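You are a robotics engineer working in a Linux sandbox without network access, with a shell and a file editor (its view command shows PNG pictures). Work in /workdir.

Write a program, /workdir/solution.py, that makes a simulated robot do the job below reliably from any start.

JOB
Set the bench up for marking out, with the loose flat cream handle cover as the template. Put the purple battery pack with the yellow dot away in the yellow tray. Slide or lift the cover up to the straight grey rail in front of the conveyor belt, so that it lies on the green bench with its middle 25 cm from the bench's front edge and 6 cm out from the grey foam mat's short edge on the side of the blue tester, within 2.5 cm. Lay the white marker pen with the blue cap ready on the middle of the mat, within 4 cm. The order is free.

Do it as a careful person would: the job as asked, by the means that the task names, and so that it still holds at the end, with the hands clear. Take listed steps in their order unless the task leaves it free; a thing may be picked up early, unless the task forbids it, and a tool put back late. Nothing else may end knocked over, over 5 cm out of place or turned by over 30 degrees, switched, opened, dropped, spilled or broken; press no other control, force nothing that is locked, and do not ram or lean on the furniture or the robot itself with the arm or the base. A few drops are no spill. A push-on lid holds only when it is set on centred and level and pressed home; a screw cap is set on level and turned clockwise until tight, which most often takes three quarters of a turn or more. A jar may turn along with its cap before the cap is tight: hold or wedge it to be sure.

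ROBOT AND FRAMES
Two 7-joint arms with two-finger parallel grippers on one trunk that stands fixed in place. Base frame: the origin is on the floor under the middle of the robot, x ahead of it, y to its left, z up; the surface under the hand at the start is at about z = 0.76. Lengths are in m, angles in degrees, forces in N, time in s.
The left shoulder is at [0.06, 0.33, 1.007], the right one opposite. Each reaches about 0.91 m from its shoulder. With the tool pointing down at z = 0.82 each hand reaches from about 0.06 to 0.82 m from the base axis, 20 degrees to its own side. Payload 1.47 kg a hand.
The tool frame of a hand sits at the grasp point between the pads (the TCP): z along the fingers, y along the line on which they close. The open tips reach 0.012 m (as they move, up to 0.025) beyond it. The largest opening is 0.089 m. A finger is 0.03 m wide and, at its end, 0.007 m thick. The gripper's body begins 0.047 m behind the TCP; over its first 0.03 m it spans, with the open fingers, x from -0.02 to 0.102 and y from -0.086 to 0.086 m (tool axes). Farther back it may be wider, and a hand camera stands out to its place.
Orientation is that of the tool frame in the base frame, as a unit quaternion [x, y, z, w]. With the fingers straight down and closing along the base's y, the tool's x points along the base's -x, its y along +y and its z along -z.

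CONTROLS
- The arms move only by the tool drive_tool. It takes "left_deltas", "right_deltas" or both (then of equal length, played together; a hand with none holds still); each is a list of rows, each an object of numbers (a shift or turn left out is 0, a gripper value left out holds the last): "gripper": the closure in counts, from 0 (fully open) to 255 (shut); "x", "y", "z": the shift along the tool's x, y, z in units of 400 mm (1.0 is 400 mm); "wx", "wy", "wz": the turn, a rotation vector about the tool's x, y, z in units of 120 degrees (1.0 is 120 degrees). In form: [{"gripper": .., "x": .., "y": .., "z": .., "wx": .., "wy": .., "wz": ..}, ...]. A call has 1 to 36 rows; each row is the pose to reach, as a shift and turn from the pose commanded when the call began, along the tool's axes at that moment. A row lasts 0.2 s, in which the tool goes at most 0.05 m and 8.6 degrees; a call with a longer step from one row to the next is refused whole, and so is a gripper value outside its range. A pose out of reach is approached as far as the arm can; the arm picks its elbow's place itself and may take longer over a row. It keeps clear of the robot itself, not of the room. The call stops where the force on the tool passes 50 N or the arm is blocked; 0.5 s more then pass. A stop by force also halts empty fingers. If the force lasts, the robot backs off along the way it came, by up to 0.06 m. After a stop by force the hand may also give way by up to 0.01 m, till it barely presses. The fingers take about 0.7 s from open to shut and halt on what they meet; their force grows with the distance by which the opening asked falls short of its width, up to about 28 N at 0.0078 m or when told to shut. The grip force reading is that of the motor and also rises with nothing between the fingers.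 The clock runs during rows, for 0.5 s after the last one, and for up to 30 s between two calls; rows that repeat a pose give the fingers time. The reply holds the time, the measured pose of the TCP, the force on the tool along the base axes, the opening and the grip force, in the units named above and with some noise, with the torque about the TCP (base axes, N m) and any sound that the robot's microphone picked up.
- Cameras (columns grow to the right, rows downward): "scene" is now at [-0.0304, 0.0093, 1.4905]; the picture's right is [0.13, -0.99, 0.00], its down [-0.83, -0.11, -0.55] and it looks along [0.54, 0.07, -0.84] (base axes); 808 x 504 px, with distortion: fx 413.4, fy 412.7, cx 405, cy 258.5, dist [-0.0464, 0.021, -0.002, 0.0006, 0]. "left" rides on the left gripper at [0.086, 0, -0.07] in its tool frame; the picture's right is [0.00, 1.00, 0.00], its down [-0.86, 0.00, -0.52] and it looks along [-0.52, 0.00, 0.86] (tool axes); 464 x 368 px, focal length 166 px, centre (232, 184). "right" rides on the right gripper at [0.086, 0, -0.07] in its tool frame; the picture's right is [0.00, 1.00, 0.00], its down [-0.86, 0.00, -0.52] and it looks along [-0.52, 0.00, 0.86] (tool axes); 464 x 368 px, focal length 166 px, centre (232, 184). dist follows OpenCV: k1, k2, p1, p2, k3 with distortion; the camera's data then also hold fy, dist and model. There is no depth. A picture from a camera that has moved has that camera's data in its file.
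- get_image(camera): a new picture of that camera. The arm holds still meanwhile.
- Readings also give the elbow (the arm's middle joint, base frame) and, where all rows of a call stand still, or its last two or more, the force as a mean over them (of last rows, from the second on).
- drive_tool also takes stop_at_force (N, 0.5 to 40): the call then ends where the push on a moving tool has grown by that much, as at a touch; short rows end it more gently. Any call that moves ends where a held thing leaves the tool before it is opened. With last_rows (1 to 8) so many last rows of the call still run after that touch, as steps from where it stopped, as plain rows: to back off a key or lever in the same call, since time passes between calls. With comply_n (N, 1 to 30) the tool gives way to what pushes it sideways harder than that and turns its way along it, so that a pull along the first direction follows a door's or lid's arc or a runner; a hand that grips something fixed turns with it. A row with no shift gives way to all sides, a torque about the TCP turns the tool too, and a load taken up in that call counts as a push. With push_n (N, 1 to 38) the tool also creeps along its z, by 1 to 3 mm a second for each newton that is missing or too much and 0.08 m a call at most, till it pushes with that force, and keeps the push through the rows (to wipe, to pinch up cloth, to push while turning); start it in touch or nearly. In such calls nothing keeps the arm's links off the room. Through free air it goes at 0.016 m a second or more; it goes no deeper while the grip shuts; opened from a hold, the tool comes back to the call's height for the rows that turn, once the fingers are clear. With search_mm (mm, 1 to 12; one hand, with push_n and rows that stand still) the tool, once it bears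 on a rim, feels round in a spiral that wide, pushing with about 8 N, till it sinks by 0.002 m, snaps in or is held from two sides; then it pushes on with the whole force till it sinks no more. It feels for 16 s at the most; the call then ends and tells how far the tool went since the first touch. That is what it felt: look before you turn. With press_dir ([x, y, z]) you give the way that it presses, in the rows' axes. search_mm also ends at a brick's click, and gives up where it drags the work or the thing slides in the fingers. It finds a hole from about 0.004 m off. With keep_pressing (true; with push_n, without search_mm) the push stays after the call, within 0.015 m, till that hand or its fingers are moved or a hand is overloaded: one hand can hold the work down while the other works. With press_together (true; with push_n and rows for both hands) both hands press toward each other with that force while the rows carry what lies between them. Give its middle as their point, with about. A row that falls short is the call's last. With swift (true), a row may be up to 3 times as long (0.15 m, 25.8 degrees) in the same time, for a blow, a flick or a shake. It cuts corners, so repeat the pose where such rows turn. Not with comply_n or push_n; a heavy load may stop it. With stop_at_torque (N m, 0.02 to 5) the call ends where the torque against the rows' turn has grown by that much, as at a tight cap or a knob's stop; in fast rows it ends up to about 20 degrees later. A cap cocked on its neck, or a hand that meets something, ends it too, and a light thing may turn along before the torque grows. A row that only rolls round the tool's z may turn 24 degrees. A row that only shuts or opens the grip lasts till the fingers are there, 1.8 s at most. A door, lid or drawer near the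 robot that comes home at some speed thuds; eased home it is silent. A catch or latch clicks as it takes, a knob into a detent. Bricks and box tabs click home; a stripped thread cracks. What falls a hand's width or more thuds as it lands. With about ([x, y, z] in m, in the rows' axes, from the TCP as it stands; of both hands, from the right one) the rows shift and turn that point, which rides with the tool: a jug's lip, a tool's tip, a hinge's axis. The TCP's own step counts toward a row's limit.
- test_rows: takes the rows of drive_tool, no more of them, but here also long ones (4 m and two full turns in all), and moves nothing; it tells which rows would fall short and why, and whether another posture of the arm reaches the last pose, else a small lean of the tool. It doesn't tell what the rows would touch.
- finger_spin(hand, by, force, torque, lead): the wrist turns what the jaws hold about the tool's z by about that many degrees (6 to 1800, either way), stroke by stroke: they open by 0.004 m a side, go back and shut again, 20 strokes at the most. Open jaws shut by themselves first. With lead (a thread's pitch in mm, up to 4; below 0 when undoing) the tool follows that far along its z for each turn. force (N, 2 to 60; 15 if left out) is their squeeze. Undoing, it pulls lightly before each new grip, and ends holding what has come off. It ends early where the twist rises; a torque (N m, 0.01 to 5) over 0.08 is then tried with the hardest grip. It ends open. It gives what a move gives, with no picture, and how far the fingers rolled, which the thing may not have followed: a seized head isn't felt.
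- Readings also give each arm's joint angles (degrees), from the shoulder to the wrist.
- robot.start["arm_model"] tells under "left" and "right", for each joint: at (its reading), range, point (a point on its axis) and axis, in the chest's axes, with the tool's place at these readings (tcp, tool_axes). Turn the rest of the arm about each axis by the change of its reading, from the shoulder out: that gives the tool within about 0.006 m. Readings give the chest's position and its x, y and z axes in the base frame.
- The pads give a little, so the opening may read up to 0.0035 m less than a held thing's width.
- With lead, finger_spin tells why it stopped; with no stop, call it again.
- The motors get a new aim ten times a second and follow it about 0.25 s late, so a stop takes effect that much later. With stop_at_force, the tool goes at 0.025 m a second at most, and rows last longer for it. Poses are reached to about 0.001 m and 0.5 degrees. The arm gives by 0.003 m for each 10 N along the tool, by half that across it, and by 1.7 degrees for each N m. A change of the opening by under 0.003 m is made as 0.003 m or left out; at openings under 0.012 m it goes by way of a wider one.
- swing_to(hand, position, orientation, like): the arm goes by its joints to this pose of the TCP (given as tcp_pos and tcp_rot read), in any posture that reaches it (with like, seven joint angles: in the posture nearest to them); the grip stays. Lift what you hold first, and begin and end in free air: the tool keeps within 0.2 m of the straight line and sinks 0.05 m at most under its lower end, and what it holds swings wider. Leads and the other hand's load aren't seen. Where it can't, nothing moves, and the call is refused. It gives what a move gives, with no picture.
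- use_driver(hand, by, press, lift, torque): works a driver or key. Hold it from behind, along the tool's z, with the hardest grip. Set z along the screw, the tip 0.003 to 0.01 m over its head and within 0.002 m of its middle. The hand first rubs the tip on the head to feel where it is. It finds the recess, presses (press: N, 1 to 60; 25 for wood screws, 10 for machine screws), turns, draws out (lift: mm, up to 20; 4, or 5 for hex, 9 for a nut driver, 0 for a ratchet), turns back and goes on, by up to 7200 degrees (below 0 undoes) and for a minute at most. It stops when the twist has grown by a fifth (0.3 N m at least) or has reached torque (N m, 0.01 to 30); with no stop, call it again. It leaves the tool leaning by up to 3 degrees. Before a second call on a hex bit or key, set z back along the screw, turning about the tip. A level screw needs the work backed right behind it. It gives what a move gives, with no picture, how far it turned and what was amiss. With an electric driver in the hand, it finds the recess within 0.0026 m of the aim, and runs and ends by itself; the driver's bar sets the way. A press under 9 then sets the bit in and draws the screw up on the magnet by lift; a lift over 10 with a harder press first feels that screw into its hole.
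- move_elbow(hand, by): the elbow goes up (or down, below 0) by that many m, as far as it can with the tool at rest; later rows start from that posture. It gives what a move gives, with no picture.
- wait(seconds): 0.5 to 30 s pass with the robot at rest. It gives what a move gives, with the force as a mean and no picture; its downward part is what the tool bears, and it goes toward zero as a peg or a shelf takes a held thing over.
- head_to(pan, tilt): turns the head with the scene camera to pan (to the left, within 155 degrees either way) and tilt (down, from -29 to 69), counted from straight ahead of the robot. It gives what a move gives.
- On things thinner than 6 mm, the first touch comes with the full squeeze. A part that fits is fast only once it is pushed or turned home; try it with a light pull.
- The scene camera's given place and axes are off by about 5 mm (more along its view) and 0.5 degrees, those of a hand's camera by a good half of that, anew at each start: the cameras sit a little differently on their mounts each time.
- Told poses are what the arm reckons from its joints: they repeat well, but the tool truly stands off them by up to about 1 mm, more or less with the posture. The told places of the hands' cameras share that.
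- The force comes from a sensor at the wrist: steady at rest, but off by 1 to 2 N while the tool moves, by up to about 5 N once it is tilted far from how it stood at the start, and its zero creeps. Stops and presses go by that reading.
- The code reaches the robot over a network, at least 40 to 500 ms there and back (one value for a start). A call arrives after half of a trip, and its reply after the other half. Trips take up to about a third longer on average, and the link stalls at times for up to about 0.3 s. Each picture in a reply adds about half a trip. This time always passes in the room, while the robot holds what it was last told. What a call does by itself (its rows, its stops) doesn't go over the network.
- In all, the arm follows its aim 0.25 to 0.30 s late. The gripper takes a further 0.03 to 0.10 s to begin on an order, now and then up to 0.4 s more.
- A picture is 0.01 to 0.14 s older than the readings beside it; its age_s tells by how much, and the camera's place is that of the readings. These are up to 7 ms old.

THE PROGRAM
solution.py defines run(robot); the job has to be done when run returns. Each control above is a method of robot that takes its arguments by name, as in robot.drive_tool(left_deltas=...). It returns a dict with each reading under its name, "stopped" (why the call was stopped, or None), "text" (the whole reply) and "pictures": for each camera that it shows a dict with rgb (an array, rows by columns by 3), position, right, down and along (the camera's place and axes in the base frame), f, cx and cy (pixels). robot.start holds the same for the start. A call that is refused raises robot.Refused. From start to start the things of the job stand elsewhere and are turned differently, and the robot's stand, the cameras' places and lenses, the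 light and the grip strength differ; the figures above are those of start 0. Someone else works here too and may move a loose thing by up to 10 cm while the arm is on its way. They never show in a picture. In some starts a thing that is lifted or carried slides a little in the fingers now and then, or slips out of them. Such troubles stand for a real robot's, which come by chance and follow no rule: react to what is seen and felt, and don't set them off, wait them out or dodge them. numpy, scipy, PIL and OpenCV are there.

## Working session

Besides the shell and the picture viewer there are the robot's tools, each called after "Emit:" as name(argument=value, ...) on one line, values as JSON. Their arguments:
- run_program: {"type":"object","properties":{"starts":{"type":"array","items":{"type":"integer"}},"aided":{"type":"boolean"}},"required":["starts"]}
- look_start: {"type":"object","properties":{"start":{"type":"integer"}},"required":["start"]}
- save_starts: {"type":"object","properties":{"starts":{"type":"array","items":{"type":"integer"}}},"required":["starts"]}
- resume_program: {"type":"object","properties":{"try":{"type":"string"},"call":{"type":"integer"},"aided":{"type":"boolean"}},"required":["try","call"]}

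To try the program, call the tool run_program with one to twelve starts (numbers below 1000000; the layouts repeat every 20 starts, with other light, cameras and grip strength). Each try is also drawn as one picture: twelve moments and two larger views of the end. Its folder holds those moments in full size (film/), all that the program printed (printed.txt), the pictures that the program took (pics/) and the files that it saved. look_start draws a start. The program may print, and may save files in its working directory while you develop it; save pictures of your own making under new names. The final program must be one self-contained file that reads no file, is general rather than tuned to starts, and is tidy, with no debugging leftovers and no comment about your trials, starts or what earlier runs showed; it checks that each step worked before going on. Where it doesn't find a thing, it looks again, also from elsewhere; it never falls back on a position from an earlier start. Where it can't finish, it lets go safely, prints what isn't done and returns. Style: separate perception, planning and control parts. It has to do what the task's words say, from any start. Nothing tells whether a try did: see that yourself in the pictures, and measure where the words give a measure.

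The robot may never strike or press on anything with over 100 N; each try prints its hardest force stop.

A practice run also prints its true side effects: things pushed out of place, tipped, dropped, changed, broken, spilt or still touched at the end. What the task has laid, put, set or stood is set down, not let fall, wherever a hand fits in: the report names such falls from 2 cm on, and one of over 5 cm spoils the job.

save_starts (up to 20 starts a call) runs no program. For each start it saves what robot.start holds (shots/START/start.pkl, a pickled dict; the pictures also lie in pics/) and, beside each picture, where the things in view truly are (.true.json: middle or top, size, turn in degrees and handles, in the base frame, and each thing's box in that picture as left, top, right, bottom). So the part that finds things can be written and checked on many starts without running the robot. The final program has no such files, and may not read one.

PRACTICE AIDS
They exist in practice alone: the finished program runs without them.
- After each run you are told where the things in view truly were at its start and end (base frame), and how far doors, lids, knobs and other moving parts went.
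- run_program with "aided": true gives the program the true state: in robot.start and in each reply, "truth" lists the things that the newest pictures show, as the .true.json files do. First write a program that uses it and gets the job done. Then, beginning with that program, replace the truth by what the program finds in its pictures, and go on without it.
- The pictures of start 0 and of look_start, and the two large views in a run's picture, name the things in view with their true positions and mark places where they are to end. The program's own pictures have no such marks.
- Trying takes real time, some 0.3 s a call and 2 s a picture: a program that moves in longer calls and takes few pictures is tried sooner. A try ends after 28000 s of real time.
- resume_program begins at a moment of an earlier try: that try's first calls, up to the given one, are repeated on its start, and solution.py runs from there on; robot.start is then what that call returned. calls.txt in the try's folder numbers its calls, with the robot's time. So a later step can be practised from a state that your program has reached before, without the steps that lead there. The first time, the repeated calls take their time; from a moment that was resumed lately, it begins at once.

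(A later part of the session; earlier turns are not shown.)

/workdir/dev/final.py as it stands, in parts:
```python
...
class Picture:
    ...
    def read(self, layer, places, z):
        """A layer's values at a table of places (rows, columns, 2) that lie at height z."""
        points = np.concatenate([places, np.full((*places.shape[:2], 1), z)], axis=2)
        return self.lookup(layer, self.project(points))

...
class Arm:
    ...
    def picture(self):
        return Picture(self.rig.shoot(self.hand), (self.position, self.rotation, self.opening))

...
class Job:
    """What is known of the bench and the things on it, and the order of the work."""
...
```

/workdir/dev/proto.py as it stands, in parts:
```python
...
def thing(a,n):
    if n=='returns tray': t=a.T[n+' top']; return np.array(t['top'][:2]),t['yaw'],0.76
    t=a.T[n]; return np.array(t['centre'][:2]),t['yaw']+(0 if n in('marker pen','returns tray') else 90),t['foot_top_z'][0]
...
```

```bash
cd /workdir/dev && cat final.py > ../solution.py && cat >> ../solution.py <<'E'

_spot = Job.spot
def _blind(self, picture, thing, near=None):
    if picture.data["rgb"].shape[0] > 400:
        return None
    out = _spot(self, picture, thing, near)
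    print(thing.name[:6], out and np.round(out, 3))
    return out
Job.spot = _blind
E
```

```text
(no output)
```

Emit:
run_program(starts=[115,100])

```text
start 115: the program ran to its end; ended at 209 s after 116 calls; force stops 0; side effects: none; picture: runs/020_start115/film.png
truly, at the start (base frame, m): yellow dotted pack middle [0.366, 0.024, 0.774], turned -15.0 degrees; returns tray top [0.42, -0.212, 0.762], turned 72.0 degrees; handle cover middle [0.535, 0.099, 0.771], turned -90.0 degrees; rail right of the mat top [0.595, -0.035, 0.76], turned -90.0 degrees; marker pen middle [0.563, 0.251, 0.774], turned 175.0 degrees; foam mat top [0.47, 0.19, 0.765], turned -90.0 degrees; tester power switch middle [0.523, -0.343, 0.807], turned to -0.0 degrees (shut 0.0, open 24.0); returns tray middle [0.42, -0.212, 0.775], turned 72.0 degrees; red dotted pack middle [0.412, -0.16, 0.773], turned 155.0 degrees; backing paper middle [0.504, -0.073, 0.761], its own corners [[0.49, -0.068, 0.76], [0.499, -0.087, 0.76], [0.516, -0.077, 0.767], [0.509, -0.059, 0.76]], 100% lying open; backing paper middle [0.473, -0.058, 0.761], its own corners [[0.457, -0.069, 0.76], [0.473, -0.077, 0.76], [0.487, -0.048, 0.768], [0.472, -0.039, 0.763]], 100% lying open; backing paper middle [0.504, -0.038, 0.761], its own corners [[0.506, -0.023, 0.76], [0.488, -0.036, 0.76], [0.502, -0.052, 0.767], [0.519, -0.041, 0.76]], 100% lying open; plug of the red dotted pack middle [0.384, -0.252, 0.766], turned 173.0 degrees; test button middle [0.526, -0.425, 0.809], slid to -0.0 (shut 0.0, open 0.004); right flap of the carton of battery packs middle [0.472, 0.464, 0.922], turned to 170.1 degrees (shut 0.0, open 170.0); battery pack middle [0.492, 0.438, 0.793], turned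 170.0 degrees
truly, at the end (base frame, m): yellow dotted pack middle [0.417, -0.262, 0.773], turned -17.0 degrees; returns tray top [0.42, -0.212, 0.762], turned 72.0 degrees; handle cover middle [0.6, -0.066, 0.766], turned 0.0 degrees; rail right of the mat top [0.595, -0.035, 0.76], turned -90.0 degrees; marker pen middle [0.467, 0.197, 0.774], turned 174.0 degrees; foam mat top [0.47, 0.19, 0.765], turned -90.0 degrees; right flap of the carton of battery packs middle [0.472, 0.464, 0.922], turned to 170.1 degrees (shut 0.0, open 170.0); battery pack middle [0.456, 0.554, 0.885], turned -78.0 degrees; near flap of the carton of battery packs middle [0.283, 0.631, 0.963], turned to 92.0 degrees (shut 0.0, open 120.0); battery pack middle [0.49, 0.591, 0.886], turned 123.0 degrees; battery pack middle [0.52, 0.558, 0.874], turned -67.0 degrees; battery pack middle [0.546, 0.589, 0.894], turned -2.0 degrees; battery pack middle [0.408, 0.593, 0.855], turned 60.0 degrees; battery pack middle [0.458, 0.618, 0.854], turned 74.0 degrees; battery pack middle [0.424, 0.652, 0.867], turned -178.0 degrees; battery pack middle [0.386, 0.584, 0.837], turned 38.0 degrees
truly, parts that move: tester power switch turns from 0 (shut) to 24 (open) degrees: -0 at the start, -0 to -0 on the way, -0 at the end; test button slides from 0 (shut) to 4 (open) mm: -0 at the start, -0 to -0 on the way, -0 at the end; right flap of the carton of battery packs turns from 0 (shut) to 170 (open) degrees: 170.1 at the start, 170.1 to 170.1 on the way, 170.1 at the end; charger power switch turns from 0 (shut) to 24 (open) degrees: -0 at the start, -0 to -0 on the way, -0 at the end; near flap of the carton of battery packs turns from 0 (shut) to 120 (open) degrees: 92 at the start, 92 to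 92 on the way, 92 at the end
yellow None
yellow [3.6600e-01 2.3000e-02 7.3684e+01]
handle [0.534 0.099 0.629]
marker [  0.562   0.247 173.975]
yellow [3.6600e-01 2.4000e-02 7.5465e+01]
yellow [ 0.416 -0.261 71.914]
handle [0.534 0.098 0.572]
handle [ 5.9800e-01 -6.5000e-02  9.0357e+01]
marker [  0.563   0.248 174.3  ]
marker [  0.466   0.194 173.875]
yellow None
yellow [ 0.415 -0.261 71.363]
handle None
handle [ 5.9600e-01 -6.4000e-02  9.0625e+01]
marker [  0.466   0.194 173.299]
Done: the pack is in the tray, the cover at the rail and the pen on the mat.

start 100: the program ran to its end; ended at 260 s after 137 calls; force stops 0; side effects: none; picture: runs/020_start100/film.png
truly, at the start (base frame, m): yellow dotted pack middle [0.418, 0.097, 0.774], turned -16.0 degrees; returns tray top [0.487, -0.242, 0.762], turned -176.0 degrees; handle cover middle [0.47, 0.325, 0.771], turned -90.0 degrees; rail right of the mat top [0.645, -0.035, 0.76], turned -90.0 degrees; marker pen middle [0.601, 0.13, 0.774], turned 152.0 degrees; foam mat top [0.52, 0.19, 0.765], turned -90.0 degrees; right flap of the carton of battery packs middle [0.522, 0.464, 0.922], turned to 170.1 degrees (shut 0.0, open 170.0); battery pack middle [0.542, 0.438, 0.793], turned 170.0 degrees; battery pack middle [0.495, 0.429, 0.769], turned -117.0 degrees; battery pack middle [0.498, 0.476, 0.788], turned -90.0 degrees; battery pack middle [0.506, 0.554, 0.885], turned -78.0 degrees; battery pack middle [0.53, 0.468, 0.769], turned 82.0 degrees; battery pack middle [0.609, 0.466, 0.787], turned -108.0 degrees; battery pack middle [0.57, 0.558, 0.874], turned -67.0 degrees; battery pack middle [0.599, 0.477, 0.769], turned -17.0 degrees; battery pack middle [0.54, 0.591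, 0.886], turned 123.0 degrees
truly, at the end (base frame, m): yellow dotted pack middle [0.53, -0.229, 0.773], turned 94.0 degrees; returns tray top [0.487, -0.242, 0.762], turned -176.0 degrees; handle cover middle [0.651, -0.065, 0.766], turned 180.0 degrees; rail right of the mat top [0.645, -0.035, 0.76], turned -90.0 degrees; marker pen middle [0.514, 0.195, 0.774], turned 151.0 degrees; foam mat top [0.52, 0.19, 0.765], turned -90.0 degrees; near flap of the carton of battery packs middle [0.333, 0.631, 0.963], turned to 92.0 degrees (shut 0.0, open 120.0); right flap of the carton of battery packs middle [0.522, 0.464, 0.922], turned to 170.1 degrees (shut 0.0, open 170.0); battery pack middle [0.506, 0.554, 0.885], turned -78.0 degrees; battery pack middle [0.54, 0.591, 0.886], turned 123.0 degrees; battery pack middle [0.458, 0.593, 0.855], turned 60.0 degrees; battery pack middle [0.401, 0.652, 0.874], turned 31.0 degrees; battery pack middle [0.371, 0.602, 0.851], turned 87.0 degrees; battery pack middle [0.57, 0.558, 0.874], turned -67.0 degrees; battery pack middle [0.436, 0.584, 0.837], turned 38.0 degrees; battery pack middle [0.596, 0.589, 0.894], turned -2.0 degrees
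truly, parts that move: right flap of the carton of battery packs turns from 0 (shut) to 170 (open) degrees: 170.1 at the start, 170.1 to 170.1 on the way, 170.1 at the end; near flap of the carton of battery packs turns from 0 (shut) to 120 (open) degrees: 92 at the start, 92 to 92 on the way, 92 at the end; tester power switch turns from 0 (shut) to 24 (open) degrees: -0 at the start, -0 to -0 on the way, -0 at the end; test button slides from 0 (shut) to 4 (open) mm: -0 at the start, -0 to -0 on the way, -0 at the end; charger power switch turns from 0 (shut) to 24 (open) degrees: -0 at the start, -0 to -0 on the way, -0 at the end; gauge vane turns from 0 (shut) to 360 (open) degrees: 0 at the start, 0 to 0 on the way, 0 at the end
yellow [ 0.418  0.092 70.461]
handle [0.47  0.319 0.719]
marker [6.00000e-01 1.23000e-01 1.51543e+02]
yellow [ 0.417  0.092 74.566]
yellow [  0.481   0.15  133.963]
yellow [  0.482   0.149 133.502]
yellow [  0.533  -0.231 184.546]
handle [0.474 0.322 0.038]
handle [ 6.4800e-01 -7.1000e-02  9.0636e+01]
marker [6.03000e-01 1.26000e-01 1.51653e+02]
marker [  0.517   0.191 150.543]
yellow [  0.529  -0.225 181.453]
handle None
handle [ 6.4500e-01 -5.7000e-02  8.9333e+01]
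marker [  0.513   0.188 150.322]
Done: the pack is in the tray, the cover at the rail and the pen on the mat.
```

```bash
cd /workdir/dev && ./build.sh final && cmp final.py ../solution.py && echo same && wc -l ../solution.py && cat build.sh && python3 -c "import ast;ast.parse(open('/workdir/solution.py').read())" && ls /workdir /workdir/dev
```

```text
1227 final.py
same
1227 ../solution.py
#!/bin/bash
cd /workdir/dev
cat part0.py part1.py part2.py part3.py part4.py > final.py
if [ "$1" = final ]; then cp final.py ../solution.py; else cat final.py trailer.py > ../solution.py; fi
python3 -m pyflakes final.py 2>/dev/null; python3 -c "import final"; awk 'length>104{print FILENAME": "FNR" long "length}' final.py; wc -l final.py
/workdir:
dev
pics
runs
shots
solution.py
start0

/workdir/dev:
build.sh
ends.py
ends2.py
ev.py
ev1.py
ev2.py
ev3.py
ev4.py
ev5.py
ev6.py
ev7.py
ev8.py
exp1.py
exp2.py
exp3.py
exp4.py
final.py
m115.py
m61.py
m61b.py
m61c.py
m94.py
o.png
o2.png
part0.py
part1.py
part2.py
part3.py
part4.py
pk.py
proto.py
qk.py
rep.py
sheet.py
sheet0.png
sheet1.png
sheet2.png
sheet3.png
sheet4.png
show.py
t.py
trailer.py
util.py
v008
v015
v017
v018
```

```bash
cd /workdir && sed -n 1,520p solution.py
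```

```text
"""Set the bench up for marking out: pack into the tray, cover to the rail, pen on the mat.

Lengths are in metres and angles in degrees, in the robot's base frame. A heading is the
direction of a thing's long axis; a yaw is the direction of the tool's x axis (camera side).
"""
from collections import namedtuple
from contextlib import suppress
from copy import copy
from itertools import product

import cv2
import numpy as np
from scipy.spatial.transform import Rotation

# ----------------------------------------------------------------------------------------
# The job, the things and the robot
# ----------------------------------------------------------------------------------------

COVER_FROM_FRONT = 0.25
COVER_FROM_MAT = 0.06

BENCH_Z = 0.76
MAT_Z = 0.765
REST_Z = (BENCH_Z + MAT_Z) / 2

Thing = namedtuple("Thing", "name length width height")
PACK = Thing("yellow dotted pack", 0.066, 0.036, 0.018)
COVER = Thing("handle cover", 0.117, 0.044, 0.011)
PEN = Thing("marker pen", 0.135, 0.018, 0.018)
TRAY = Thing("yellow tray", 0.218, 0.118, 0.03)
MAT = Thing("foam mat", 0.40, 0.27, 0.005)
LOOSE_THINGS = (PACK, COVER, PEN)
RIM_Z = BENCH_Z + TRAY.height
TRAY_WALL = 0.012
LEAD_LENGTH = 0.065
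LEAD_DROOP = 0.038
DOT_LEAST = 0.25

SHOULDER = {"left": np.array([0.06, 0.33, 1.007]), "right": np.array([0.06, -0.33, 1.007])}
SIDE = {"left": 1, "right": -1}
FULL_OPENING = 0.0888
FINGER_WIDTH = 0.03
FINGER_THICKNESS = 0.008


class Pose(namedtuple("Pose", "x y heading")):
    """A place and direction on the bench."""

    @property
    def xy(self):
        return np.array([self.x, self.y])

    def point(self, local):
        """Base-frame place of points given along and across the heading."""
        return self.xy + np.asarray(local) @ axes(self.heading)

    def local(self, points):
        """Base-frame points, measured along and across the heading."""
        return (np.asarray(points) - self.xy) @ axes(self.heading).T

    def moved(self, along=0.0, across=0.0, turn=0.0):
        return Pose(*self.point([along, across]), self.heading + turn)


class Bench(namedtuple("Bench", "mat side front rail edge")):
    """The bench, measured from the mat's middle with the heading away from the robot.

    side is +1 if the tester stands to the left and -1 if to the right; the carton is opposite.
    front and rail lie along the heading; edge is the mat's short edge on the tester's side.
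    """

    def place(self, depth, out, turn=0.0):
        """The pose at a depth from the front edge and a distance out from the mat's edge."""
        return self.mat.moved(self.front + depth, self.side * (self.edge + out), turn)

    def measure(self, place):
        """Depth from the front edge and distance out from the mat's edge."""
        along, across = self.mat.local(place[:2])
        return along - self.front, self.side * across - self.edge

    def area(self, near, far):
        """A box round the bench top between two distances out from the mat's edge."""
        corners = np.array([self.place(depth, out).xy for out in (near, far)
                            for depth in (0.01, self.rail - self.front)])
        return corners[:, 0].min(), corners[:, 0].max(), corners[:, 1].min(), corners[:, 1].max()


def axes(heading):
    c, s = np.cos(np.radians(heading)), np.sin(np.radians(heading))
    return np.array([[c, s], [-s, c]])


def wrap(angle, period=360.0):
    return (angle + period / 2) % period - period / 2


def distance(a, b):
    return float(np.hypot(a[0] - b[0], a[1] - b[1]))


def grid(x0, x1, y0, y1, step):
    """Points spread evenly over a rectangle, its edges included."""
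    xs = np.linspace(x0, x1, int(round(abs(x1 - x0) / step)) + 1)
    ys = np.linspace(y0, y1, int(round(abs(y1 - y0) / step)) + 1)
    return np.stack(np.meshgrid(xs, ys, indexing="ij"), axis=-1).reshape(-1, 2)


def footprint(thing, margin=0.0):
    """Points all over a thing and a margin round it, along and across its heading."""
    a, b = thing.length / 2 + margin, thing.width / 2 + margin
    return grid(-a, a, -b, b, 0.006)


def around(place, radius):
    return place[0] - radius, place[0] + radius, place[1] - radius, place[1] + radius


def overlap(a, b):
    x0, y0 = max(a[0], b[0]), max(a[2], b[2])
    return x0, max(x0, min(a[1], b[1])), y0, max(y0, min(a[3], b[3]))


def mean_pose(poses):
    """The mean of poses of a thing that looks the same when turned half round."""
    turns = [wrap(pose.heading - poses[0].heading, 180) for pose in poses]
    return Pose(*np.mean([pose.xy for pose in poses], axis=0), poses[0].heading + np.mean(turns))


def gap(points, thing, pose):
    """The least distance from some points to a thing's outline; below zero inside it."""
    beyond = np.abs(pose.local(points)) - [thing.length / 2, thing.width / 2]
    return float((np.linalg.norm(np.maximum(beyond, 0), axis=-1)
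                  + np.minimum(beyond.max(axis=-1), 0)).min())


def coincide(thing, a, b):
    """Whether two poses of a thing overlap so much that they must be one and the same."""
    inside = np.abs(b.local(a.point(footprint(thing)))) < [thing.length / 2, thing.width / 2]
    return inside.all(axis=1).mean() > 0.15


def tip_reach(opening):
    """How far the fingertips stand out beyond the TCP; the linkage swings them on an arc."""
    return float(np.interp(opening, [0.0, 0.019, 0.04, 0.051, 0.061, 0.075, FULL_OPENING],
                           [0.0243, 0.0252, 0.024, 0.0227, 0.0208, 0.0174, 0.0121]))


# ----------------------------------------------------------------------------------------
# Perception: pictures, top views and the shapes that are looked for in them
# ----------------------------------------------------------------------------------------

class Picture:
    """A camera picture as colour layers that do not depend on exposure or colour cast."""

    def __init__(self, data, hand=None, correction=(0.0, 0.0)):
        self.data = data
        self.position = np.asarray(data["position"], float) + [*correction, 0.0]
        self.axes = np.array([data["right"], data["down"], data["along"]], float)
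        rgb = cv2.GaussianBlur(np.asarray(data["rgb"], np.float32), (0, 0), 0.6)
        r, g, b = np.moveaxis(rgb / self._grey(rgb) + 0.05, 2, 0)
        light = np.log((r + g) / 2)
        cream = light - np.log(b)
        green = np.clip(np.log(g / np.maximum(r, 0.95 * b)) / 0.15, 0, 1)
        self.layers = {
            "light": light,
            "cream": cream,
            "cream, not green": np.maximum(cream - green, -0.05),
            "purple": np.clip(np.log(np.minimum(r, b) / g) / 0.3, 0, 1),
            "dark": np.clip(-1.5 - light / 0.3, 0, 1),
            "blue": np.clip(np.minimum(np.log(b / g * np.sqrt(r / g)) / 0.3,
                                       np.log(b / r) / 0.3 - 1), 0, 1),
            "yellow": np.clip(np.log(np.minimum(r, g) / b) / 0.7, 0, 1),
            "green": green,
            "red": np.clip(np.log(r / np.maximum(g, b)) / 0.4, 0, 1),
            "grey": (np.clip(2 - np.log(np.max([r, g, b], 0) / np.min([r, g, b], 0)) / 0.17, 0, 1)
                     * np.clip(light / 0.3 + 3, 0, 1)),
            "seen": self._unhidden(rgb.shape[:2], hand),
        }

    @staticmethod
    def _grey(rgb):
        """The colour that grey surfaces have here: the commonest among the pale pixels."""
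        pixels = rgb[::2, ::2].reshape(-1, 3) + 1.0
        chroma = np.log(pixels[:, [0, 2]] / pixels[:, [1]])
        level = pixels.mean(axis=1)
        pale = ((np.abs(chroma).max(axis=1) < 0.35) & (pixels.max(axis=1) < 252)
                & (level > 0.45 * np.percentile(level, 95)))
        if pale.sum() < 100:
            return np.full(3, np.percentile(level, 75), np.float32)
        counts, red, blue = np.histogram2d(*chroma[pale].T, 35, [[-0.35, 0.35]] * 2)
        i, j = np.unravel_index(cv2.GaussianBlur(counts, (0, 0), 1.5).argmax(), counts.shape)
        near = np.abs(chroma - [red[i] + 0.01, blue[j] + 0.01]).max(axis=1) < 0.08
        return np.median(pixels[pale & near], axis=0).astype(np.float32)

    def _unhidden(self, shape, hand):
        """One where the room is seen, zero where the camera looks at its own hand."""
        seen = np.ones(shape, np.uint8)
        if hand is not None:
            position, rotation, opening = hand
            inner, tip = opening / 2 - 0.001, tip_reach(opening) + 0.001
            parts = [(0.024, [(y, z) for y in (-0.09, 0.09) for z in (-0.045, -0.09)])]
            for s in (-1, 1):
                parts.append((0.017, [(s * inner, tip), (s * (inner + 0.01), tip),
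                                      (s * inner, tip - 0.05), (s * (inner + 0.017), tip - 0.05)]))
                parts.append((0.015, [(s * inner, tip - 0.04), (s * (inner + 0.025), tip - 0.035),
                                      (s * (inner + 0.045), -0.05), (s * 0.02, -0.06)]))
            for half, outline in parts:
                corners = [(x, y, z) for x in (-half, half) for y, z in outline]
                pixels = np.stack(self.project(position + rotation.apply(corners)), axis=-1)
                cv2.fillConvexPoly(seen, cv2.convexHull(pixels.round().astype(np.int32)), 0)
        return seen.astype(np.float32)

    def project(self, points):
        """Column and row of base-frame points; far outside for what lies out of view."""
        x, y, z = np.moveaxis(((points - self.position) @ self.axes.T).astype(np.float32), -1, 0)
        x, y = x / np.maximum(z, 1e-3), y / np.maximum(z, 1e-3)
        if self.data.get("dist") is not None:
            k1, k2, p1, p2, k3 = (float(k) for k in self.data["dist"])
            x, y = np.clip(x, -2, 2), np.clip(y, -2, 2)
            r2 = x * x + y * y
            scale = 1 + r2 * (k1 + r2 * (k2 + r2 * k3))
            x, y = (x * scale + 2 * p1 * x * y + p2 * (r2 + 2 * x * x),
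                    y * scale + 2 * p2 * x * y + p1 * (r2 + 2 * y * y))
        f = float(self.data["f"])
        column = np.where(z > 1e-3, float(self.data["cx"]) + f * x, -1e3)
        row = float(self.data["cy"]) + float(self.data.get("fy", f)) * y
        return np.clip(column, -1e3, 2e3), np.clip(row, -1e3, 2e3)

    def over_slope(self, pose, lift, slope):
        """The picture as if the bench were lifted at a pose and rose along its heading."""
        view = copy(self)
        view.position = self.position - [0, 0, lift + slope * pose.local(self.position[:2])[0]]
        view.axes = self.axes + np.outer(self.axes[:, 2], [*slope * axes(pose.heading)[0], 0])
        return view

    def read(self, layer, places, z):
        """A layer's values at a table of places (rows, columns, 2) that lie at height z."""
        points = np.concatenate([places, np.full((*places.shape[:2], 1), z)], axis=2)
        return self.lookup(layer, self.project(points))

    def lookup(self, layer, pixels):
        return cv2.remap(self.layers[layer], *pixels, cv2.INTER_LINEAR)


class TopView:
    """A picture redrawn as seen from straight above, true to scale at one height."""

    def __init__(self, picture, area, z, step):
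        self.picture, self.step = picture, step
        self.corner = np.array([area[0], area[2]])
        x, y = np.meshgrid(np.arange(area[0], area[1], step), np.arange(area[2], area[3], step),
                           indexing="ij")
        self.pixels = picture.project(np.dstack([x, y, np.full_like(x, z)]))
        self.seen = (picture.lookup("seen", self.pixels) > 0.99).astype(np.float32)
        self.layers = {}

    def mean(self, layer, centres, offsets):
        """Mean of a layer over the offsets from each centre; NaN where that is mostly unseen."""
        if layer not in self.layers:
            self.layers[layer] = self.picture.lookup(layer, self.pixels) * self.seen
        strides = [self.seen.shape[1], 1]
        index = (np.rint((centres - self.corner) / self.step).astype(int) @ strides)[:, None]
        index = index + np.rint(offsets / self.step).astype(int) @ strides
        seen = self.seen.take(index).sum(axis=1)
        total = self.layers[layer].take(index).sum(axis=1)
        return np.where(seen >= 0.4 * len(offsets), total / np.maximum(seen, 1), np.nan)


class Fitter:
    """Rates poses of a shape within an area of a picture."""

    def __init__(self, picture, thing, area, base_z, step, spacing):
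        margin = np.hypot(thing.length, thing.width) / 2 + 0.04
        self.area = np.add(area, [-margin, margin, -margin, margin])
        self.picture, self.thing, self.base_z = picture, thing, base_z
        self.step, self.spacing = step, spacing
        self.views = {}

    def rate(self, shape, centres, heading):
        def mean(layer, box, level=0.6):
            if level not in self.views:
                z = self.base_z + level * self.thing.height
                self.views[level] = TopView(self.picture, self.area, z, self.step)
            offsets = grid(*box, self.spacing) @ axes(heading)
            return self.views[level].mean(layer, centres, offsets)
        return np.nan_to_num(shape(mean), nan=-1.0)


def borders(thing, near, far):
    """The four strips from near to far outside a thing's outline (inside it if negative)."""
    a, b = thing.length / 2, thing.width / 2
    along, across = 0.85 * a, 0.7 * b
    return [(-along, along, b + near, b + far), (-along, along, -b - far, -b - near),
            (a + near, a + far, -across, across), (-a - far, -a - near, -across, across)]


def contrasts(mean, layer, thing, depth, levels=(0.6, 0.6, 0.6, 0.6)):
    """By how much a layer is higher just inside each of a thing's four sides than outside."""
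    strips = zip(borders(thing, -depth, -0.001), borders(thing, 0.001, depth), levels)
    return np.array([mean(layer, inner, level) - mean(layer, outer, level)
                     for inner, outer, level in strips])


def cover_shape(mean):
    """A plain oblong, lighter and creamier than its surroundings all the way round."""
    def stands_out(inner, outer):
        lighter, creamier = (mean(layer, inner) - mean(layer, outer) for layer in ("light", "cream"))
        return np.tanh((lighter + 2 * creamier) / 0.5)
    strips = list(zip(borders(COVER, -0.008, -0.001), borders(COVER, 0.001, 0.008)))
    flanks = np.array([[stands_out((*part, *inner[2:]), (*part, *outer[2:]))
                        for part in ((-0.051, -0.037), (-0.035, 0.035), (0.037, 0.051))]
                       for inner, outer in strips[:2]])
    ends = [stands_out(inner, outer) for inner, outer in strips[2:]]
    sides = np.array([*flanks[:, 1], *ends, flanks[:, 0].min(axis=0), flanks[:, 2].min(axis=0)])
    cream = np.array([mean("cream", (s * 0.005, s * 0.05, -0.012, 0.012)) for s in (-1, 1)])
    coloured = (np.clip(cream.min(axis=0) / 0.08 + 0.25, 0, 1)
                * np.clip((0.45 - cream.max(axis=0)) / 0.1, 0, 1))
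    plain = np.clip(1.2 - mean("dark", (-0.03, 0.03, -0.014, 0.014)) / 0.06, 0, 1)
    return coloured * plain * (0.6 * sides.min(axis=0) + 0.4 * sides.mean(axis=0))


def pen_shape(mean):
    """A blue cap at the head of a white barrel that ends in a blue plug."""
    def blue(start, end, beyond, level):
        flanks = [mean("blue", (start, end, s * 0.011, s * 0.017), level) for s in (-1, 1)]
        excess = (mean("blue", (start, end, -0.007, 0.007), level) - np.mean(flanks, axis=0)
                  - 0.3 * mean("blue", (*beyond, -0.006, 0.006), level))
        return np.tanh(np.maximum(excess, 0) / 0.6)
    cap = blue(0.022, 0.065, (0.07, 0.078), 0.8)
    plug = blue(-0.067, -0.061, (-0.078, -0.072), 1.0)
    barrel = (-0.056, 0.014, -0.005, 0.005)
    beside = [mean("light", (-0.056, 0.014, s * 0.01, s * 0.015)) for s in (-1, 1)]
    white = np.tanh((mean("light", barrel) - np.mean(beside, axis=0)) / 0.3)
    return cap * np.clip(mean("grey", barrel) * 2 - 0.6, 0, 1) * (0.2 + 0.3 * white + 0.6 * plug)


def pack_shape(mean):
    """A purple oblong; its end faces are bare, so there only the top is purple."""
    sides = contrasts(mean, "purple", PACK, 0.008, (0.6, 0.6, 0.9, 0.9))
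    return 0.3 * sides.min(axis=0) + 0.7 * sides.mean(axis=0)


def tray_shape(mean):
    """A yellow rim that stands out a little over a yellow base."""
    rim = np.array([mean("yellow", box, 1.0) for box in borders(TRAY, -0.005, 0.0)])
    base = np.array([mean("yellow", box, 0.0) for box in borders(TRAY, -0.009, -0.005)[2:]])
    beyond = np.array([np.fmin(mean("yellow", high, 1.0), mean("yellow", low, 0.0)) for high, low
                       in zip(borders(TRAY, 0.001, 0.006), borders(TRAY, -0.003, 0.002))])
    sides = rim - np.nan_to_num(beyond, nan=0.5)
    return (0.3 * sides.min(axis=0) + 0.7 * sides.mean(axis=0)) * np.nan_to_num(base, nan=1).mean(0)


def mat_shape(mean):
    """A grey oblong with a strip of green bench along the whole of each short edge."""
    a, b = MAT.length / 2, MAT.width / 2
    strips = [mean("green", (s * (a + 0.005), s * (a + 0.03), 0.015 - b, b - 0.015)) for s in (-1, 1)]
    near, far, *short = contrasts(mean, "grey", MAT, 0.015)
    return 0.3 * (np.min(short, axis=0) + np.mean(strips, axis=0) + near) + 0.1 * far


Looks = namedtuple("Looks", "shape period least whole")
LOOKS = {
    PACK: Looks(pack_shape, 180, 0.3, 0.9),
    COVER: Looks(cover_shape, 180, 0.35, 0.9),
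    PEN: Looks(pen_shape, 360, 0.3, 0.9),
    TRAY: Looks(tray_shape, 180, 0.25, 0.85),
    MAT: Looks(mat_shape, 180, 0.45, 0.85),
}


def candidates(picture, thing, area, base_z, headings=None):
    """Poses with their middle in the area that look like the thing: (rating, pose), best first."""
    shape, period, least, whole = LOOKS[thing]
    scale = 2 if thing.length > 0.2 else 1
    centres = grid(*area, 0.004 * scale)
    if headings is None:
        headings = np.arange(0, period, 7.5)
    coarse = Fitter(picture, thing, area, base_z, 0.002, 0.007 * scale)
    ratings = np.array([coarse.rate(shape, centres, heading) for heading in headings])
    found = []
    for _ in range(5):
        i, j = np.unravel_index(ratings.argmax(), ratings.shape)
        if ratings[i, j] < 0.4 * least:
            break
        found.append(refine(picture, thing, Pose(*centres[j], headings[i]), base_z, scale))
        ratings[:, np.linalg.norm(centres - centres[j], axis=1) < 0.03 * scale] = -1.0
    found.sort(reverse=True)
    return [(rating, pose) for rank, (rating, pose) in enumerate(found)
            if rating >= least and share_seen(picture, thing, pose, base_z) >= whole
            and not any(coincide(thing, pose, better) for _, better in found[:rank])]


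def share_seen(picture, thing, pose, base_z):
    """How much of a thing and its close surroundings the picture shows, from 0 to 1."""
    spots = pose.point(footprint(thing, 0.008))
    return float(picture.read("seen", spots[None], base_z + thing.height / 2).mean())


def refine(picture, thing, pose, base_z, scale):
    """The best rating near a rough pose, and the middle of the poses that come close to it."""
    area = around(pose, 0.007 * scale)
    centres = grid(*area, 0.001 * scale)
    headings = pose.heading + np.arange(-9, 9.1, 1.5)
    fine = Fitter(picture, thing, area, base_z, 0.001, 0.003 * scale)
    ratings = np.array([fine.rate(LOOKS[thing].shape, centres, heading) for heading in headings])
    best = float(ratings.max())
    weights = np.exp((ratings - best) / (0.02 * max(best, 0.1)))
    weights /= weights.sum()
    return best, Pose(*(weights.sum(axis=0) @ centres), weights.sum(axis=1) @ headings)


def levelled(picture, thing, near):
    """The picture corrected for a thing that may lie with either end, or both, on another."""
    def merit(view):
        found = candidates(view, thing, around(near, 0.04), REST_Z)
        return (found[0][0] if found else 0.0) + 0.1 * (view is picture)
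    ends = ((0.0, 0.026), (0.026, 0.0), (0.015, 0.015))
    return max(picture, *(picture.over_slope(near, (rear + front) / 2, (front - rear) / thing.length)
                          for rear, front in ends), key=merit)


def dot_strength(picture, pose, base_z):
    """How clearly a pack shows a yellow dot on its top, at the end away from its heading."""
    def peak(end):
        spots = pose.point(grid(end * 0.017, end * 0.028, -0.013, 0.013, 0.001)).reshape(12, 27, 2)
        yellow, red = (picture.read(layer, spots, base_z + PACK.height) for layer in ("yellow", "red"))
        return float(cv2.blur(yellow - np.maximum(red - 0.5, 0), (5, 5))[2:-2, 2:-2].max())
    return peak(-1) - max(peak(1), 0.0)


def find(picture, thing, area):
    """The pose of a thing with its middle in the area, or None if it is not seen there."""
    found = candidates(picture, thing, area, BENCH_Z if thing is TRAY else REST_Z)
    return found[0][1] if found else None


def find_cover(picture, area, bench):
    """Like find, but passes over the handle of the fan that lies across the rail by the carton."""
    for _, pose in candidates(picture, COVER, area, REST_Z):
        farthest = bench.mat.local(pose.point(footprint(COVER)))[:, 0].max()
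        if farthest < bench.rail + 0.01 or bench.measure(pose)[1] > -MAT.length / 2:
            return pose
    return None


def find_packs(picture, area):
    """Every pack in the area, heading away from its yellow dot: (dot strength, pose), best first."""
    packs = [max((dot_strength(picture, way, REST_Z), way) for way in (pose, pose.moved(turn=180)))
             for _, pose in candidates(picture, PACK, area, REST_Z)]
    return sorted(packs, reverse=True)


def find_mat(picture):
    """The mat's middle, heading away from the robot, or None."""
    found = candidates(picture, MAT, (0.3, 0.75, -0.45, 0.45), BENCH_Z, np.arange(60, 121, 7.5))
    return found[0][1].moved(turn=-90) if found else None


def tester_side(picture, mat):
    """+1 if the blue tester stands to the left of the mat, -1 if to the right."""
    def blue(side):
        spots = mat.point(grid(0.0, MAT.width / 2, side * 0.35, side * 0.65, 0.004))
        return picture.read("blue", spots[None], BENCH_Z + 0.03).mean()
    return max((-1, 1), key=blue)


def green_edge(picture, line, span, z):
    """How far ahead of a rough line the green top ends; NaN if no such edge is seen."""
    along, across = np.arange(-0.05, 0.0501, 0.001), np.arange(-span, span, 0.002)
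    places = line.point(np.stack(np.meshgrid(along, across), axis=-1))
    green = np.where(picture.read("seen", places, z) > 0.99, picture.read("green", places, z), np.nan)
    windows = np.lib.stride_tricks.sliding_window_view(green, 17, axis=1)
    drop = np.nan_to_num(windows[..., :8].mean(axis=2) - windows[..., 9:].mean(axis=2))
    clear = drop.max(axis=1) > 0.5
    return np.median(along[8:-8][drop.argmax(axis=1)][clear]) if clear.mean() > 0.25 else np.nan


def find_edges(picture, mat, side):
    """The bench's front edge, the rail and the mat's short edge, as Bench holds them."""
    a, b = MAT.width / 2, MAT.length / 2
    beside = side * (b + 0.07)
    return np.array([
        -a - green_edge(picture, mat.moved(-a, beside, 180), 0.06, BENCH_Z),
        a + 0.02 + green_edge(picture, mat.moved(a + 0.02, beside), 0.06, BENCH_Z),
        b - green_edge(picture, mat.moved(0.04, side * b, -side * 90), 0.08, MAT_Z)])


def tray_lies_at(picture, tray):
    """Whether the visible part of the tray's wall stands where it is expected."""
    spots = tray.point(np.vstack([grid(*box, 0.004) for box in borders(TRAY, -0.014, -0.01)]))
    seen, yellow = (picture.read(layer, spots[None], RIM_Z)[0] for layer in ("seen", "yellow"))
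    return (yellow[seen > 0.99] > 0.5).sum() >= 0.65 * (seen > 0.99).sum()


def held_shift(picture, thing, tool, base_z):
    """How far a held thing's middle lies from the TCP along the tool's x, judged by its near end."""
    marks = {PACK: ("purple", 0.3), COVER: ("cream, not green", 0.06), PEN: ("blue", 0.3)}
    layer, least = marks[thing]
    along = np.arange(max(thing.length / 2 - 0.07, -0.005), thing.length / 2 + 0.06, 0.001)
    across = np.linspace(-0.3, 0.3, 9) * thing.width
    places = tool.point(np.stack(np.meshgrid(along, across), axis=-1))
    profile = picture.read(layer, places, base_z + 0.7 * thing.height).mean(axis=0)
    windows = np.lib.stride_tricks.sliding_window_view(profile, 13)
    drop = windows[:, :6].mean(axis=1) - windows[:, 7:].mean(axis=1)
    return along[6:-6][drop.argmax()] - thing.length / 2 if drop.max() > least else None


# ----------------------------------------------------------------------------------------
# Planning: where things go, and which hand takes them there in which grasp
# ----------------------------------------------------------------------------------------

MAX_REACH = 0.705
HIGH_REACH = 0.66
MAX_WRIST = 155.0
CAMERA_REACH = 0.11
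WRIST_RADIUS = 0.045
RIM_RUN_UP = 0.18

Move = namedtuple("Move", "hand shift flip margin target slide", defaults=[False])
```

```bash
cd /workdir && sed -n 520,900p solution.py
```

```text
def azimuth(hand, place):
    return float(np.degrees(np.arctan2(place[1] - SHOULDER[hand][1], place[0] - SHOULDER[hand][0])))


def tool_pose(move, pose):
    """The tool's place and yaw for a thing at this pose, with the wrist nearest to mid-range."""
    tool = pose.moved(along=move.shift, turn=move.flip)
    middle = azimuth(move.hand, tool)
    return tool._replace(heading=middle + wrap(tool.heading - middle))


def gate(bench, hand, tool):
    """The nearest pose, well inside the bench, where the hand can rise and turn beside the carton."""
    depth, out = bench.measure(tool)
    place = bench.place(max(depth, 0.06), max(out, -MAT.length / 2 - 0.02)).xy
    arm = place - SHOULDER[hand][:2]
    return Pose(*(SHOULDER[hand][:2] + arm * min(1.0, HIGH_REACH / np.hypot(*arm))), tool.heading)


def effort(bench, hand, tool):
    """How hard a tool pose is for the arm; infinite out of reach or under the carton's flap."""
    reach = distance(tool, SHOULDER[hand])
    wrist = max(abs(tool.heading - azimuth(hand, place)) for place in (tool, gate(bench, hand, tool)))
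    to_flap = MAT.length + min(bench.measure(tool)[1] - WRIST_RADIUS,
                               bench.measure(tool.moved(CAMERA_REACH))[1] - 0.03)
    if reach > MAX_REACH or wrist > MAX_WRIST or to_flap < 0:
        return np.inf
    return (reach / MAX_REACH) ** 8 + (wrist / MAX_WRIST) ** 4 + np.exp(-to_flap / 0.02)


def fingers(thing, margin):
    """Points under both fingertips when they stand a margin off a thing's sides."""
    inner = thing.width / 2 + margin
    return np.vstack([grid(-FINGER_WIDTH / 2, FINGER_WIDTH / 2, s * inner,
                           s * (inner + FINGER_THICKNESS), 0.005) for s in (-1, 1)])


def landing(thing):
    """Points that must be free to set a thing down: under it, the fingers and a pack's lead."""
    lead = grid(0.0, thing.length / 2 + (LEAD_LENGTH if thing is PACK else 0.0), 0.0, 0.0, 0.006)
    return np.vstack([footprint(thing), fingers(thing, 0.005), lead])


def room(points, obstacles):
    """The free distance from some points to the nearest of the (thing, pose) obstacles."""
    return min((gap(points, thing, pose) for thing, pose in obstacles), default=1.0)


def walls(tray):
    """The tray's four walls as obstacles."""
    long, short = (Thing("wall", size, TRAY_WALL, TRAY.height) for size in (TRAY.length, TRAY.width))
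    along, across = (TRAY.length - TRAY_WALL) / 2, (TRAY.width - TRAY_WALL) / 2
    return [wall for s in (-1, 1) for wall in ((long, tray.moved(0.0, s * across)),
                                               (short, tray.moved(s * along, 0.0, 90)))]


def run_up(bench, hand, start, goal):
    """The pose on the way to the tray from which on a pack's lead might touch the rim."""
    first, last = (np.array(gate(bench, hand, tool)) for tool in (start, goal))
    share = min(1.0, RIM_RUN_UP / max(distance(first, last), 0.001))
    return Pose(*(last + share * (first - last)))


def cover_goal(bench):
    """Lengthwise along the rail and just short of it."""
    depth = min(COVER_FROM_FRONT, bench.rail - bench.front - COVER.width / 2 - 0.004)
    return bench.place(depth, COVER_FROM_MAT, 90)


def off_the_mat(bench, cover):
    """Whether a cover that lies along the rail has its whole length on the green top."""
    return bench.measure(cover)[1] > COVER.length / 2 - 0.006


def pack_goal(tray, stored):
    """The spot in the tray, lead pointing inward, that is farthest from the packs stored there."""
    spots = [tray.moved(turn=turn).moved(-0.048, across)
             for across in (0.0, -0.011, 0.011) for turn in (0, 180)]
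    others = [(PACK, pose) for pose in stored]
    return max(spots, key=lambda spot: min(room(spot.point(landing(PACK)), others), 0.02))


def in_tray(pack, tray):
    inside = np.abs(tray.local(pack.point(footprint(PACK, -0.004))))
    return bool((inside < [TRAY.length / 2 - 0.005, TRAY.width / 2 - 0.005]).all())


def repeats(grasp, failed):
    """How many of the failed grasps were all but the same as this one."""
    return sum(distance(grasp, other) < 0.008 and abs(wrap(grasp.heading - other.heading)) < 20
               for other in failed)


def plan_move(bench, thing, start, targets, obstacles, failed):
    """The easiest way for one hand to take a thing to one of the targets, or None."""
    best, least = None, np.inf
    shifts = [shift for shift in np.arange(-3, 4) * 0.012 if abs(shift) < thing.length / 2 - 0.02]
    for shift, margin in product(shifts, (0.009, 0.005)):
        free = room(start.moved(shift).point(fingers(thing, margin)), obstacles)
        if free < 0.001:
            continue
        awkward = 60 * abs(shift) + 250 * (0.009 - margin) + 300 * max(0.008 - free, 0.0)
        for hand, flip in product(SIDE, (0, 180)):
            move = Move(hand, shift, flip, margin, start)
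            grasp = tool_pose(move, start)
            so_far = awkward + effort(bench, hand, grasp) + 2 * repeats(grasp, failed)
            for target in targets if so_far < least else ():
                release = tool_pose(move, target)
                cost = (so_far + effort(bench, hand, release)
                        + abs(release.heading - grasp.heading) / 360)
                if cost < least:
                    best, least = move._replace(target=target), cost
    return best


def plan(bench, thing, start, goals, obstacles, failed):
    """The next move: straight to a goal if that can be done, or else one that prepares for it."""
    if thing is PACK and room(start.point(footprint(PACK)), obstacles) < 0.001:
        return plan_slide(bench, start, obstacles)
    return (plan_move(bench, thing, start, goals, obstacles, failed)
            or plan_regrasp(bench, thing, start, goals, obstacles, failed)
            or (plan_slide(bench, start, obstacles) if thing is PACK else None))


def plan_slide(bench, start, obstacles):
    """A short slide that frees a leaning or hemmed-in pack for the fingers, or None."""
    needed = np.vstack([footprint(PACK), fingers(PACK, 0.009)])

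    def merit(spot):
        return min(room(spot.point(needed), obstacles), 0.008) - distance(spot, start) / 10

    spots = [start.moved(*offset) for offset in grid(-0.035, 0.035, -0.035, 0.035, 0.005)]
    target = max([start, *(spot for spot in spots if bench.measure(spot)[0] > 0.03)], key=merit)
    moves = [Move(hand, 0.0, flip, 0.0, target, True) for hand, flip in product(SIDE, (0, 180))]
    cost, move = min((effort(bench, move.hand, tool_pose(move, start)), move) for move in moves)
    return move if np.isfinite(cost) and distance(start, target) > 0.001 else None


def plan_regrasp(bench, thing, start, goals, obstacles, failed):
    """A move to a free spot on the mat from which a goal is easily reached, or None."""
    spots = [bench.place(depth, out, turn) for depth, out in grid(0.08, 0.2, -0.25, -0.07, 0.03)
             for turn in range(0, 360, 45)]
    spots = [spot for spot in spots if room(spot.point(landing(thing)), obstacles) > 0.015]
    spots = [spot for spot in spots if easily_moved(bench, spot, goals)]
    return plan_move(bench, thing, start, spots, obstacles, failed)


def easily_moved(bench, start, goals):
    """Whether one hand can go from start to a goal with reach and wrist travel to spare."""
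    for hand, flip in product(SIDE, (0, 180)):
        move = Move(hand, 0.0, flip, 0.0, start)
        if (effort(bench, hand, tool_pose(move, start)) < 0.7
                and any(np.isfinite(effort(bench, hand, tool_pose(move, goal))) for goal in goals)):
            return True
    return False


# ----------------------------------------------------------------------------------------
# Control: the arms and the cameras
# ----------------------------------------------------------------------------------------

HOVER_Z = 0.845
LOOK_Z = 1.0
PARK_Z = 1.12
TOUCH_FORCE = 3.0
SLIDE_FORCE = 4.0
MAX_ROWS = 36
SHUT = 0.0


class Setback(Exception):
    """A step did not go as it should."""


def pointing_down(yaw):
    c, s = np.cos(np.radians(yaw)), np.sin(np.radians(yaw))
    return Rotation.from_matrix([[c, s, 0], [s, -c, 0], [0, 0, -1]])


class Rig:
    """The robot with its newest readings."""

    def __init__(self, robot):
        self.robot = robot
        self.readings = robot.start

    def act(self, control, **arguments):
        """Runs a control and tells why it was stopped, if it was."""
        try:
            self.readings = getattr(self.robot, control)(**arguments)
        except self.robot.Refused as refusal:
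            raise Setback(f"{control} was refused: {refusal}") from refusal
        return self.readings.get("stopped")

    def shoot(self, camera):
        return self.robot.get_image(camera=camera)["pictures"][camera]


class Arm:
    """One arm, always with its fingers pointing straight down."""

    def __init__(self, rig, hand):
        self.rig, self.hand = rig, hand
        self.parked = False

    def reading(self, name):
        return self.rig.readings[f"{self.hand}_{name}"]

    @property
    def position(self):
        return np.array(self.reading("tcp_pos"), float)

    @property
    def rotation(self):
        return Rotation.from_quat(self.reading("tcp_rot"))

    @property
    def opening(self):
        return float(self.reading("width"))

    @property
    def tips_z(self):
        return self.position[2] - tip_reach(self.opening)

    @property
    def tool(self):
        """Place and yaw; the yaw is counted through the turns that the wrist has made."""
        x, y, _ = self.rotation.apply([1, 0, 0])
        rough = azimuth(self.hand, self.position) + SIDE[self.hand] * self.reading("joint angles")[6]
        return Pose(*self.position[:2], rough + wrap(np.degrees(np.arctan2(y, x)) - rough))

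    def picture(self):
        return Picture(self.rig.shoot(self.hand), (self.position, self.rotation, self.opening))

    def drive(self, rows, opening, **guard):
        if opening is not None:
            counts = int(np.clip(round(255 * (1 - opening / FULL_OPENING)), 0, 255))
            rows = [dict(row, gripper=counts) for row in rows]
        return self.rig.act("drive_tool", **{f"{self.hand}_deltas": rows[:MAX_ROWS]}, **guard)

    def rows_to(self, tool, z, step):
        """Rows along the straight line to a pose."""
        back, yaw = self.rotation.inv(), self.tool.heading
        way = np.array([tool.x, tool.y, z]) - self.position
        count = int(max(1, np.ceil(np.linalg.norm(way) / step), np.ceil(abs(tool.heading - yaw) / 8)))
        rows = []
        for share in np.arange(1, count + 1) / count:
            shift = back.apply(way * share) / 0.4
            turn = (back * pointing_down(yaw + (tool.heading - yaw) * share)).as_rotvec(degrees=True)
            rows.append(dict(zip(("x", "y", "z", "wx", "wy", "wz"), map(float, (*shift, *turn / 120)))))
        return rows

    def is_at(self, tool, z, tolerance):
        return (np.linalg.norm(self.position - [tool.x, tool.y, z]) < tolerance
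                and abs(tool.heading - self.tool.heading) < 1.5)

    def move(self, tool, z, opening=None, step=0.045):
        """Goes straight to a pose and checks that it got there."""
        if opening is None and self.is_at(tool, z, 0.001):
            return
        for _ in range(4):
            stopped = self.drive(self.rows_to(tool, z, step), opening)
            if stopped:
                raise Setback(f"the {self.hand} arm was stopped: {stopped}")
            if self.is_at(tool, z, 0.003):
                return
        raise Setback(f"the {self.hand} hand fell short of its aim")

    def grip(self, opening):
        self.drive([{}], opening)

    def feel_down(self, tool):
        """Lowers the hand gently till it touches; gives the height of the fingertips then."""
        rows = self.rows_to(tool, BENCH_Z - 0.008 + tip_reach(self.opening), 0.0025)
        if not self.drive(rows, None, stop_at_force=TOUCH_FORCE):
            raise Setback("nothing was felt under the hand")
        return self.tips_z

    def unfold(self):
        """From wherever the arm starts to its parking place, with the wrist in mid-range."""
        self.move(self.tool, max(self.position[2], PARK_Z - 0.02), FULL_OPENING)
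        place = self.parking
        stopped = self.rig.act(
            "swing_to", hand=self.hand, position=[place.x, place.y, PARK_Z],
            orientation=pointing_down(place.heading).as_quat().tolist(),
            like=[-SIDE[self.hand] * azimuth(self.hand, place), 0, 0, 105, 0, 75, 0])
        if stopped:
            raise Setback(f"the {self.hand} arm was stopped: {stopped}")
        self.parked = True

    @property
    def parking(self):
        return Pose(0.42, 0.5 * SIDE[self.hand], 0.0)

    def rise(self, bench):
        if self.position[2] < LOOK_Z - 0.01:
            way_up = gate(bench, self.hand, self.tool)
            self.move(way_up, max(self.position[2], HOVER_Z))
            self.move(way_up, LOOK_Z)

    def park(self, bench):
        if not self.parked:
            self.rise(bench)
            self.move(self.parking, PARK_Z)
            self.parked = True

    def look_from(self, bench, tool):
        """A picture from high over the bench."""
        self.parked = False
        self.rise(bench)
        self.move(tool, LOOK_Z)
        return self.picture()

    def glide(self, bench, tool, z, step):
        """Moves level at a low height; longer ways and larger turns go by the gates."""
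        if distance(tool, self.tool) > 0.06 or abs(tool.heading - self.tool.heading) > 20:
            self.move(gate(bench, self.hand, self.tool), z, step=step)
            self.move(gate(bench, self.hand, tool), z, step=step)
        self.move(tool, z, step=step)

    def hover(self, bench, tool):
        """Brings the open hand just over the things on the bench."""
        self.parked = False
        if self.position[2] > HOVER_Z + 0.02:
            way_down = gate(bench, self.hand, tool)
            self.move(way_down, LOOK_Z)
            self.move(way_down, HOVER_Z)
        self.glide(bench, tool, HOVER_Z, 0.04)

    def withdraw(self):
        """Straight up from the bench, and only then wide open."""
        self.move(self.tool, max(self.position[2], HOVER_Z), step=0.015)
        self.grip(FULL_OPENING)


class Carrier:
    """Carries out one planned move of one thing."""

    def __init__(self, arm, bench, thing, move):
        self.arm, self.bench, self.thing, self.move = arm, bench, thing, move
        self.origin = None

    @property
    def lifted(self):
        """Whether the thing was taken up and has not been set down since."""
        return self.origin is not None

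    @property
    def holding(self):
        return self.lifted and self.arm.opening > self.thing.height / 2

    @property
    def carry_z(self):
        """Just high enough to clear the things on the mat, and higher with a hanging lead."""
        return MAT_Z + (0.046 if self.thing is PACK else 0.032) + tip_reach(self.thing.width)

    @property
    def clear_z(self):
        """So high that even a drooping lead clears the tray's rim."""
        droop = LEAD_DROOP if self.thing is PACK else 0.0
        return RIM_Z + droop + 0.007 + tip_reach(self.thing.width)

    def slide(self, pose):
        """Draws the thing over to the target with the shut fingertips pressed lightly on its top."""
        arm, tool = self.arm, tool_pose(self.move, pose)
        arm.move(tool, HOVER_Z, SHUT)
        if arm.feel_down(tool) < BENCH_Z + self.thing.height / 2:
            raise Setback("the fingertips missed its top")
        end = Pose(*self.move.target.xy, tool.heading)
        arm.drive(arm.rows_to(end, arm.position[2], 0.004), None, push_n=SLIDE_FORCE)
        arm.withdraw()

    def pick(self, pose):
        arm, tool = self.arm, tool_pose(self.move, pose)
        opening = self.thing.width + 2 * self.move.margin
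        arm.move(tool, HOVER_Z, opening)
        arm.move(tool, BENCH_Z + 0.035 + tip_reach(opening), step=0.012)
        surface = arm.feel_down(tool)
        if surface > MAT_Z + 0.005:
```

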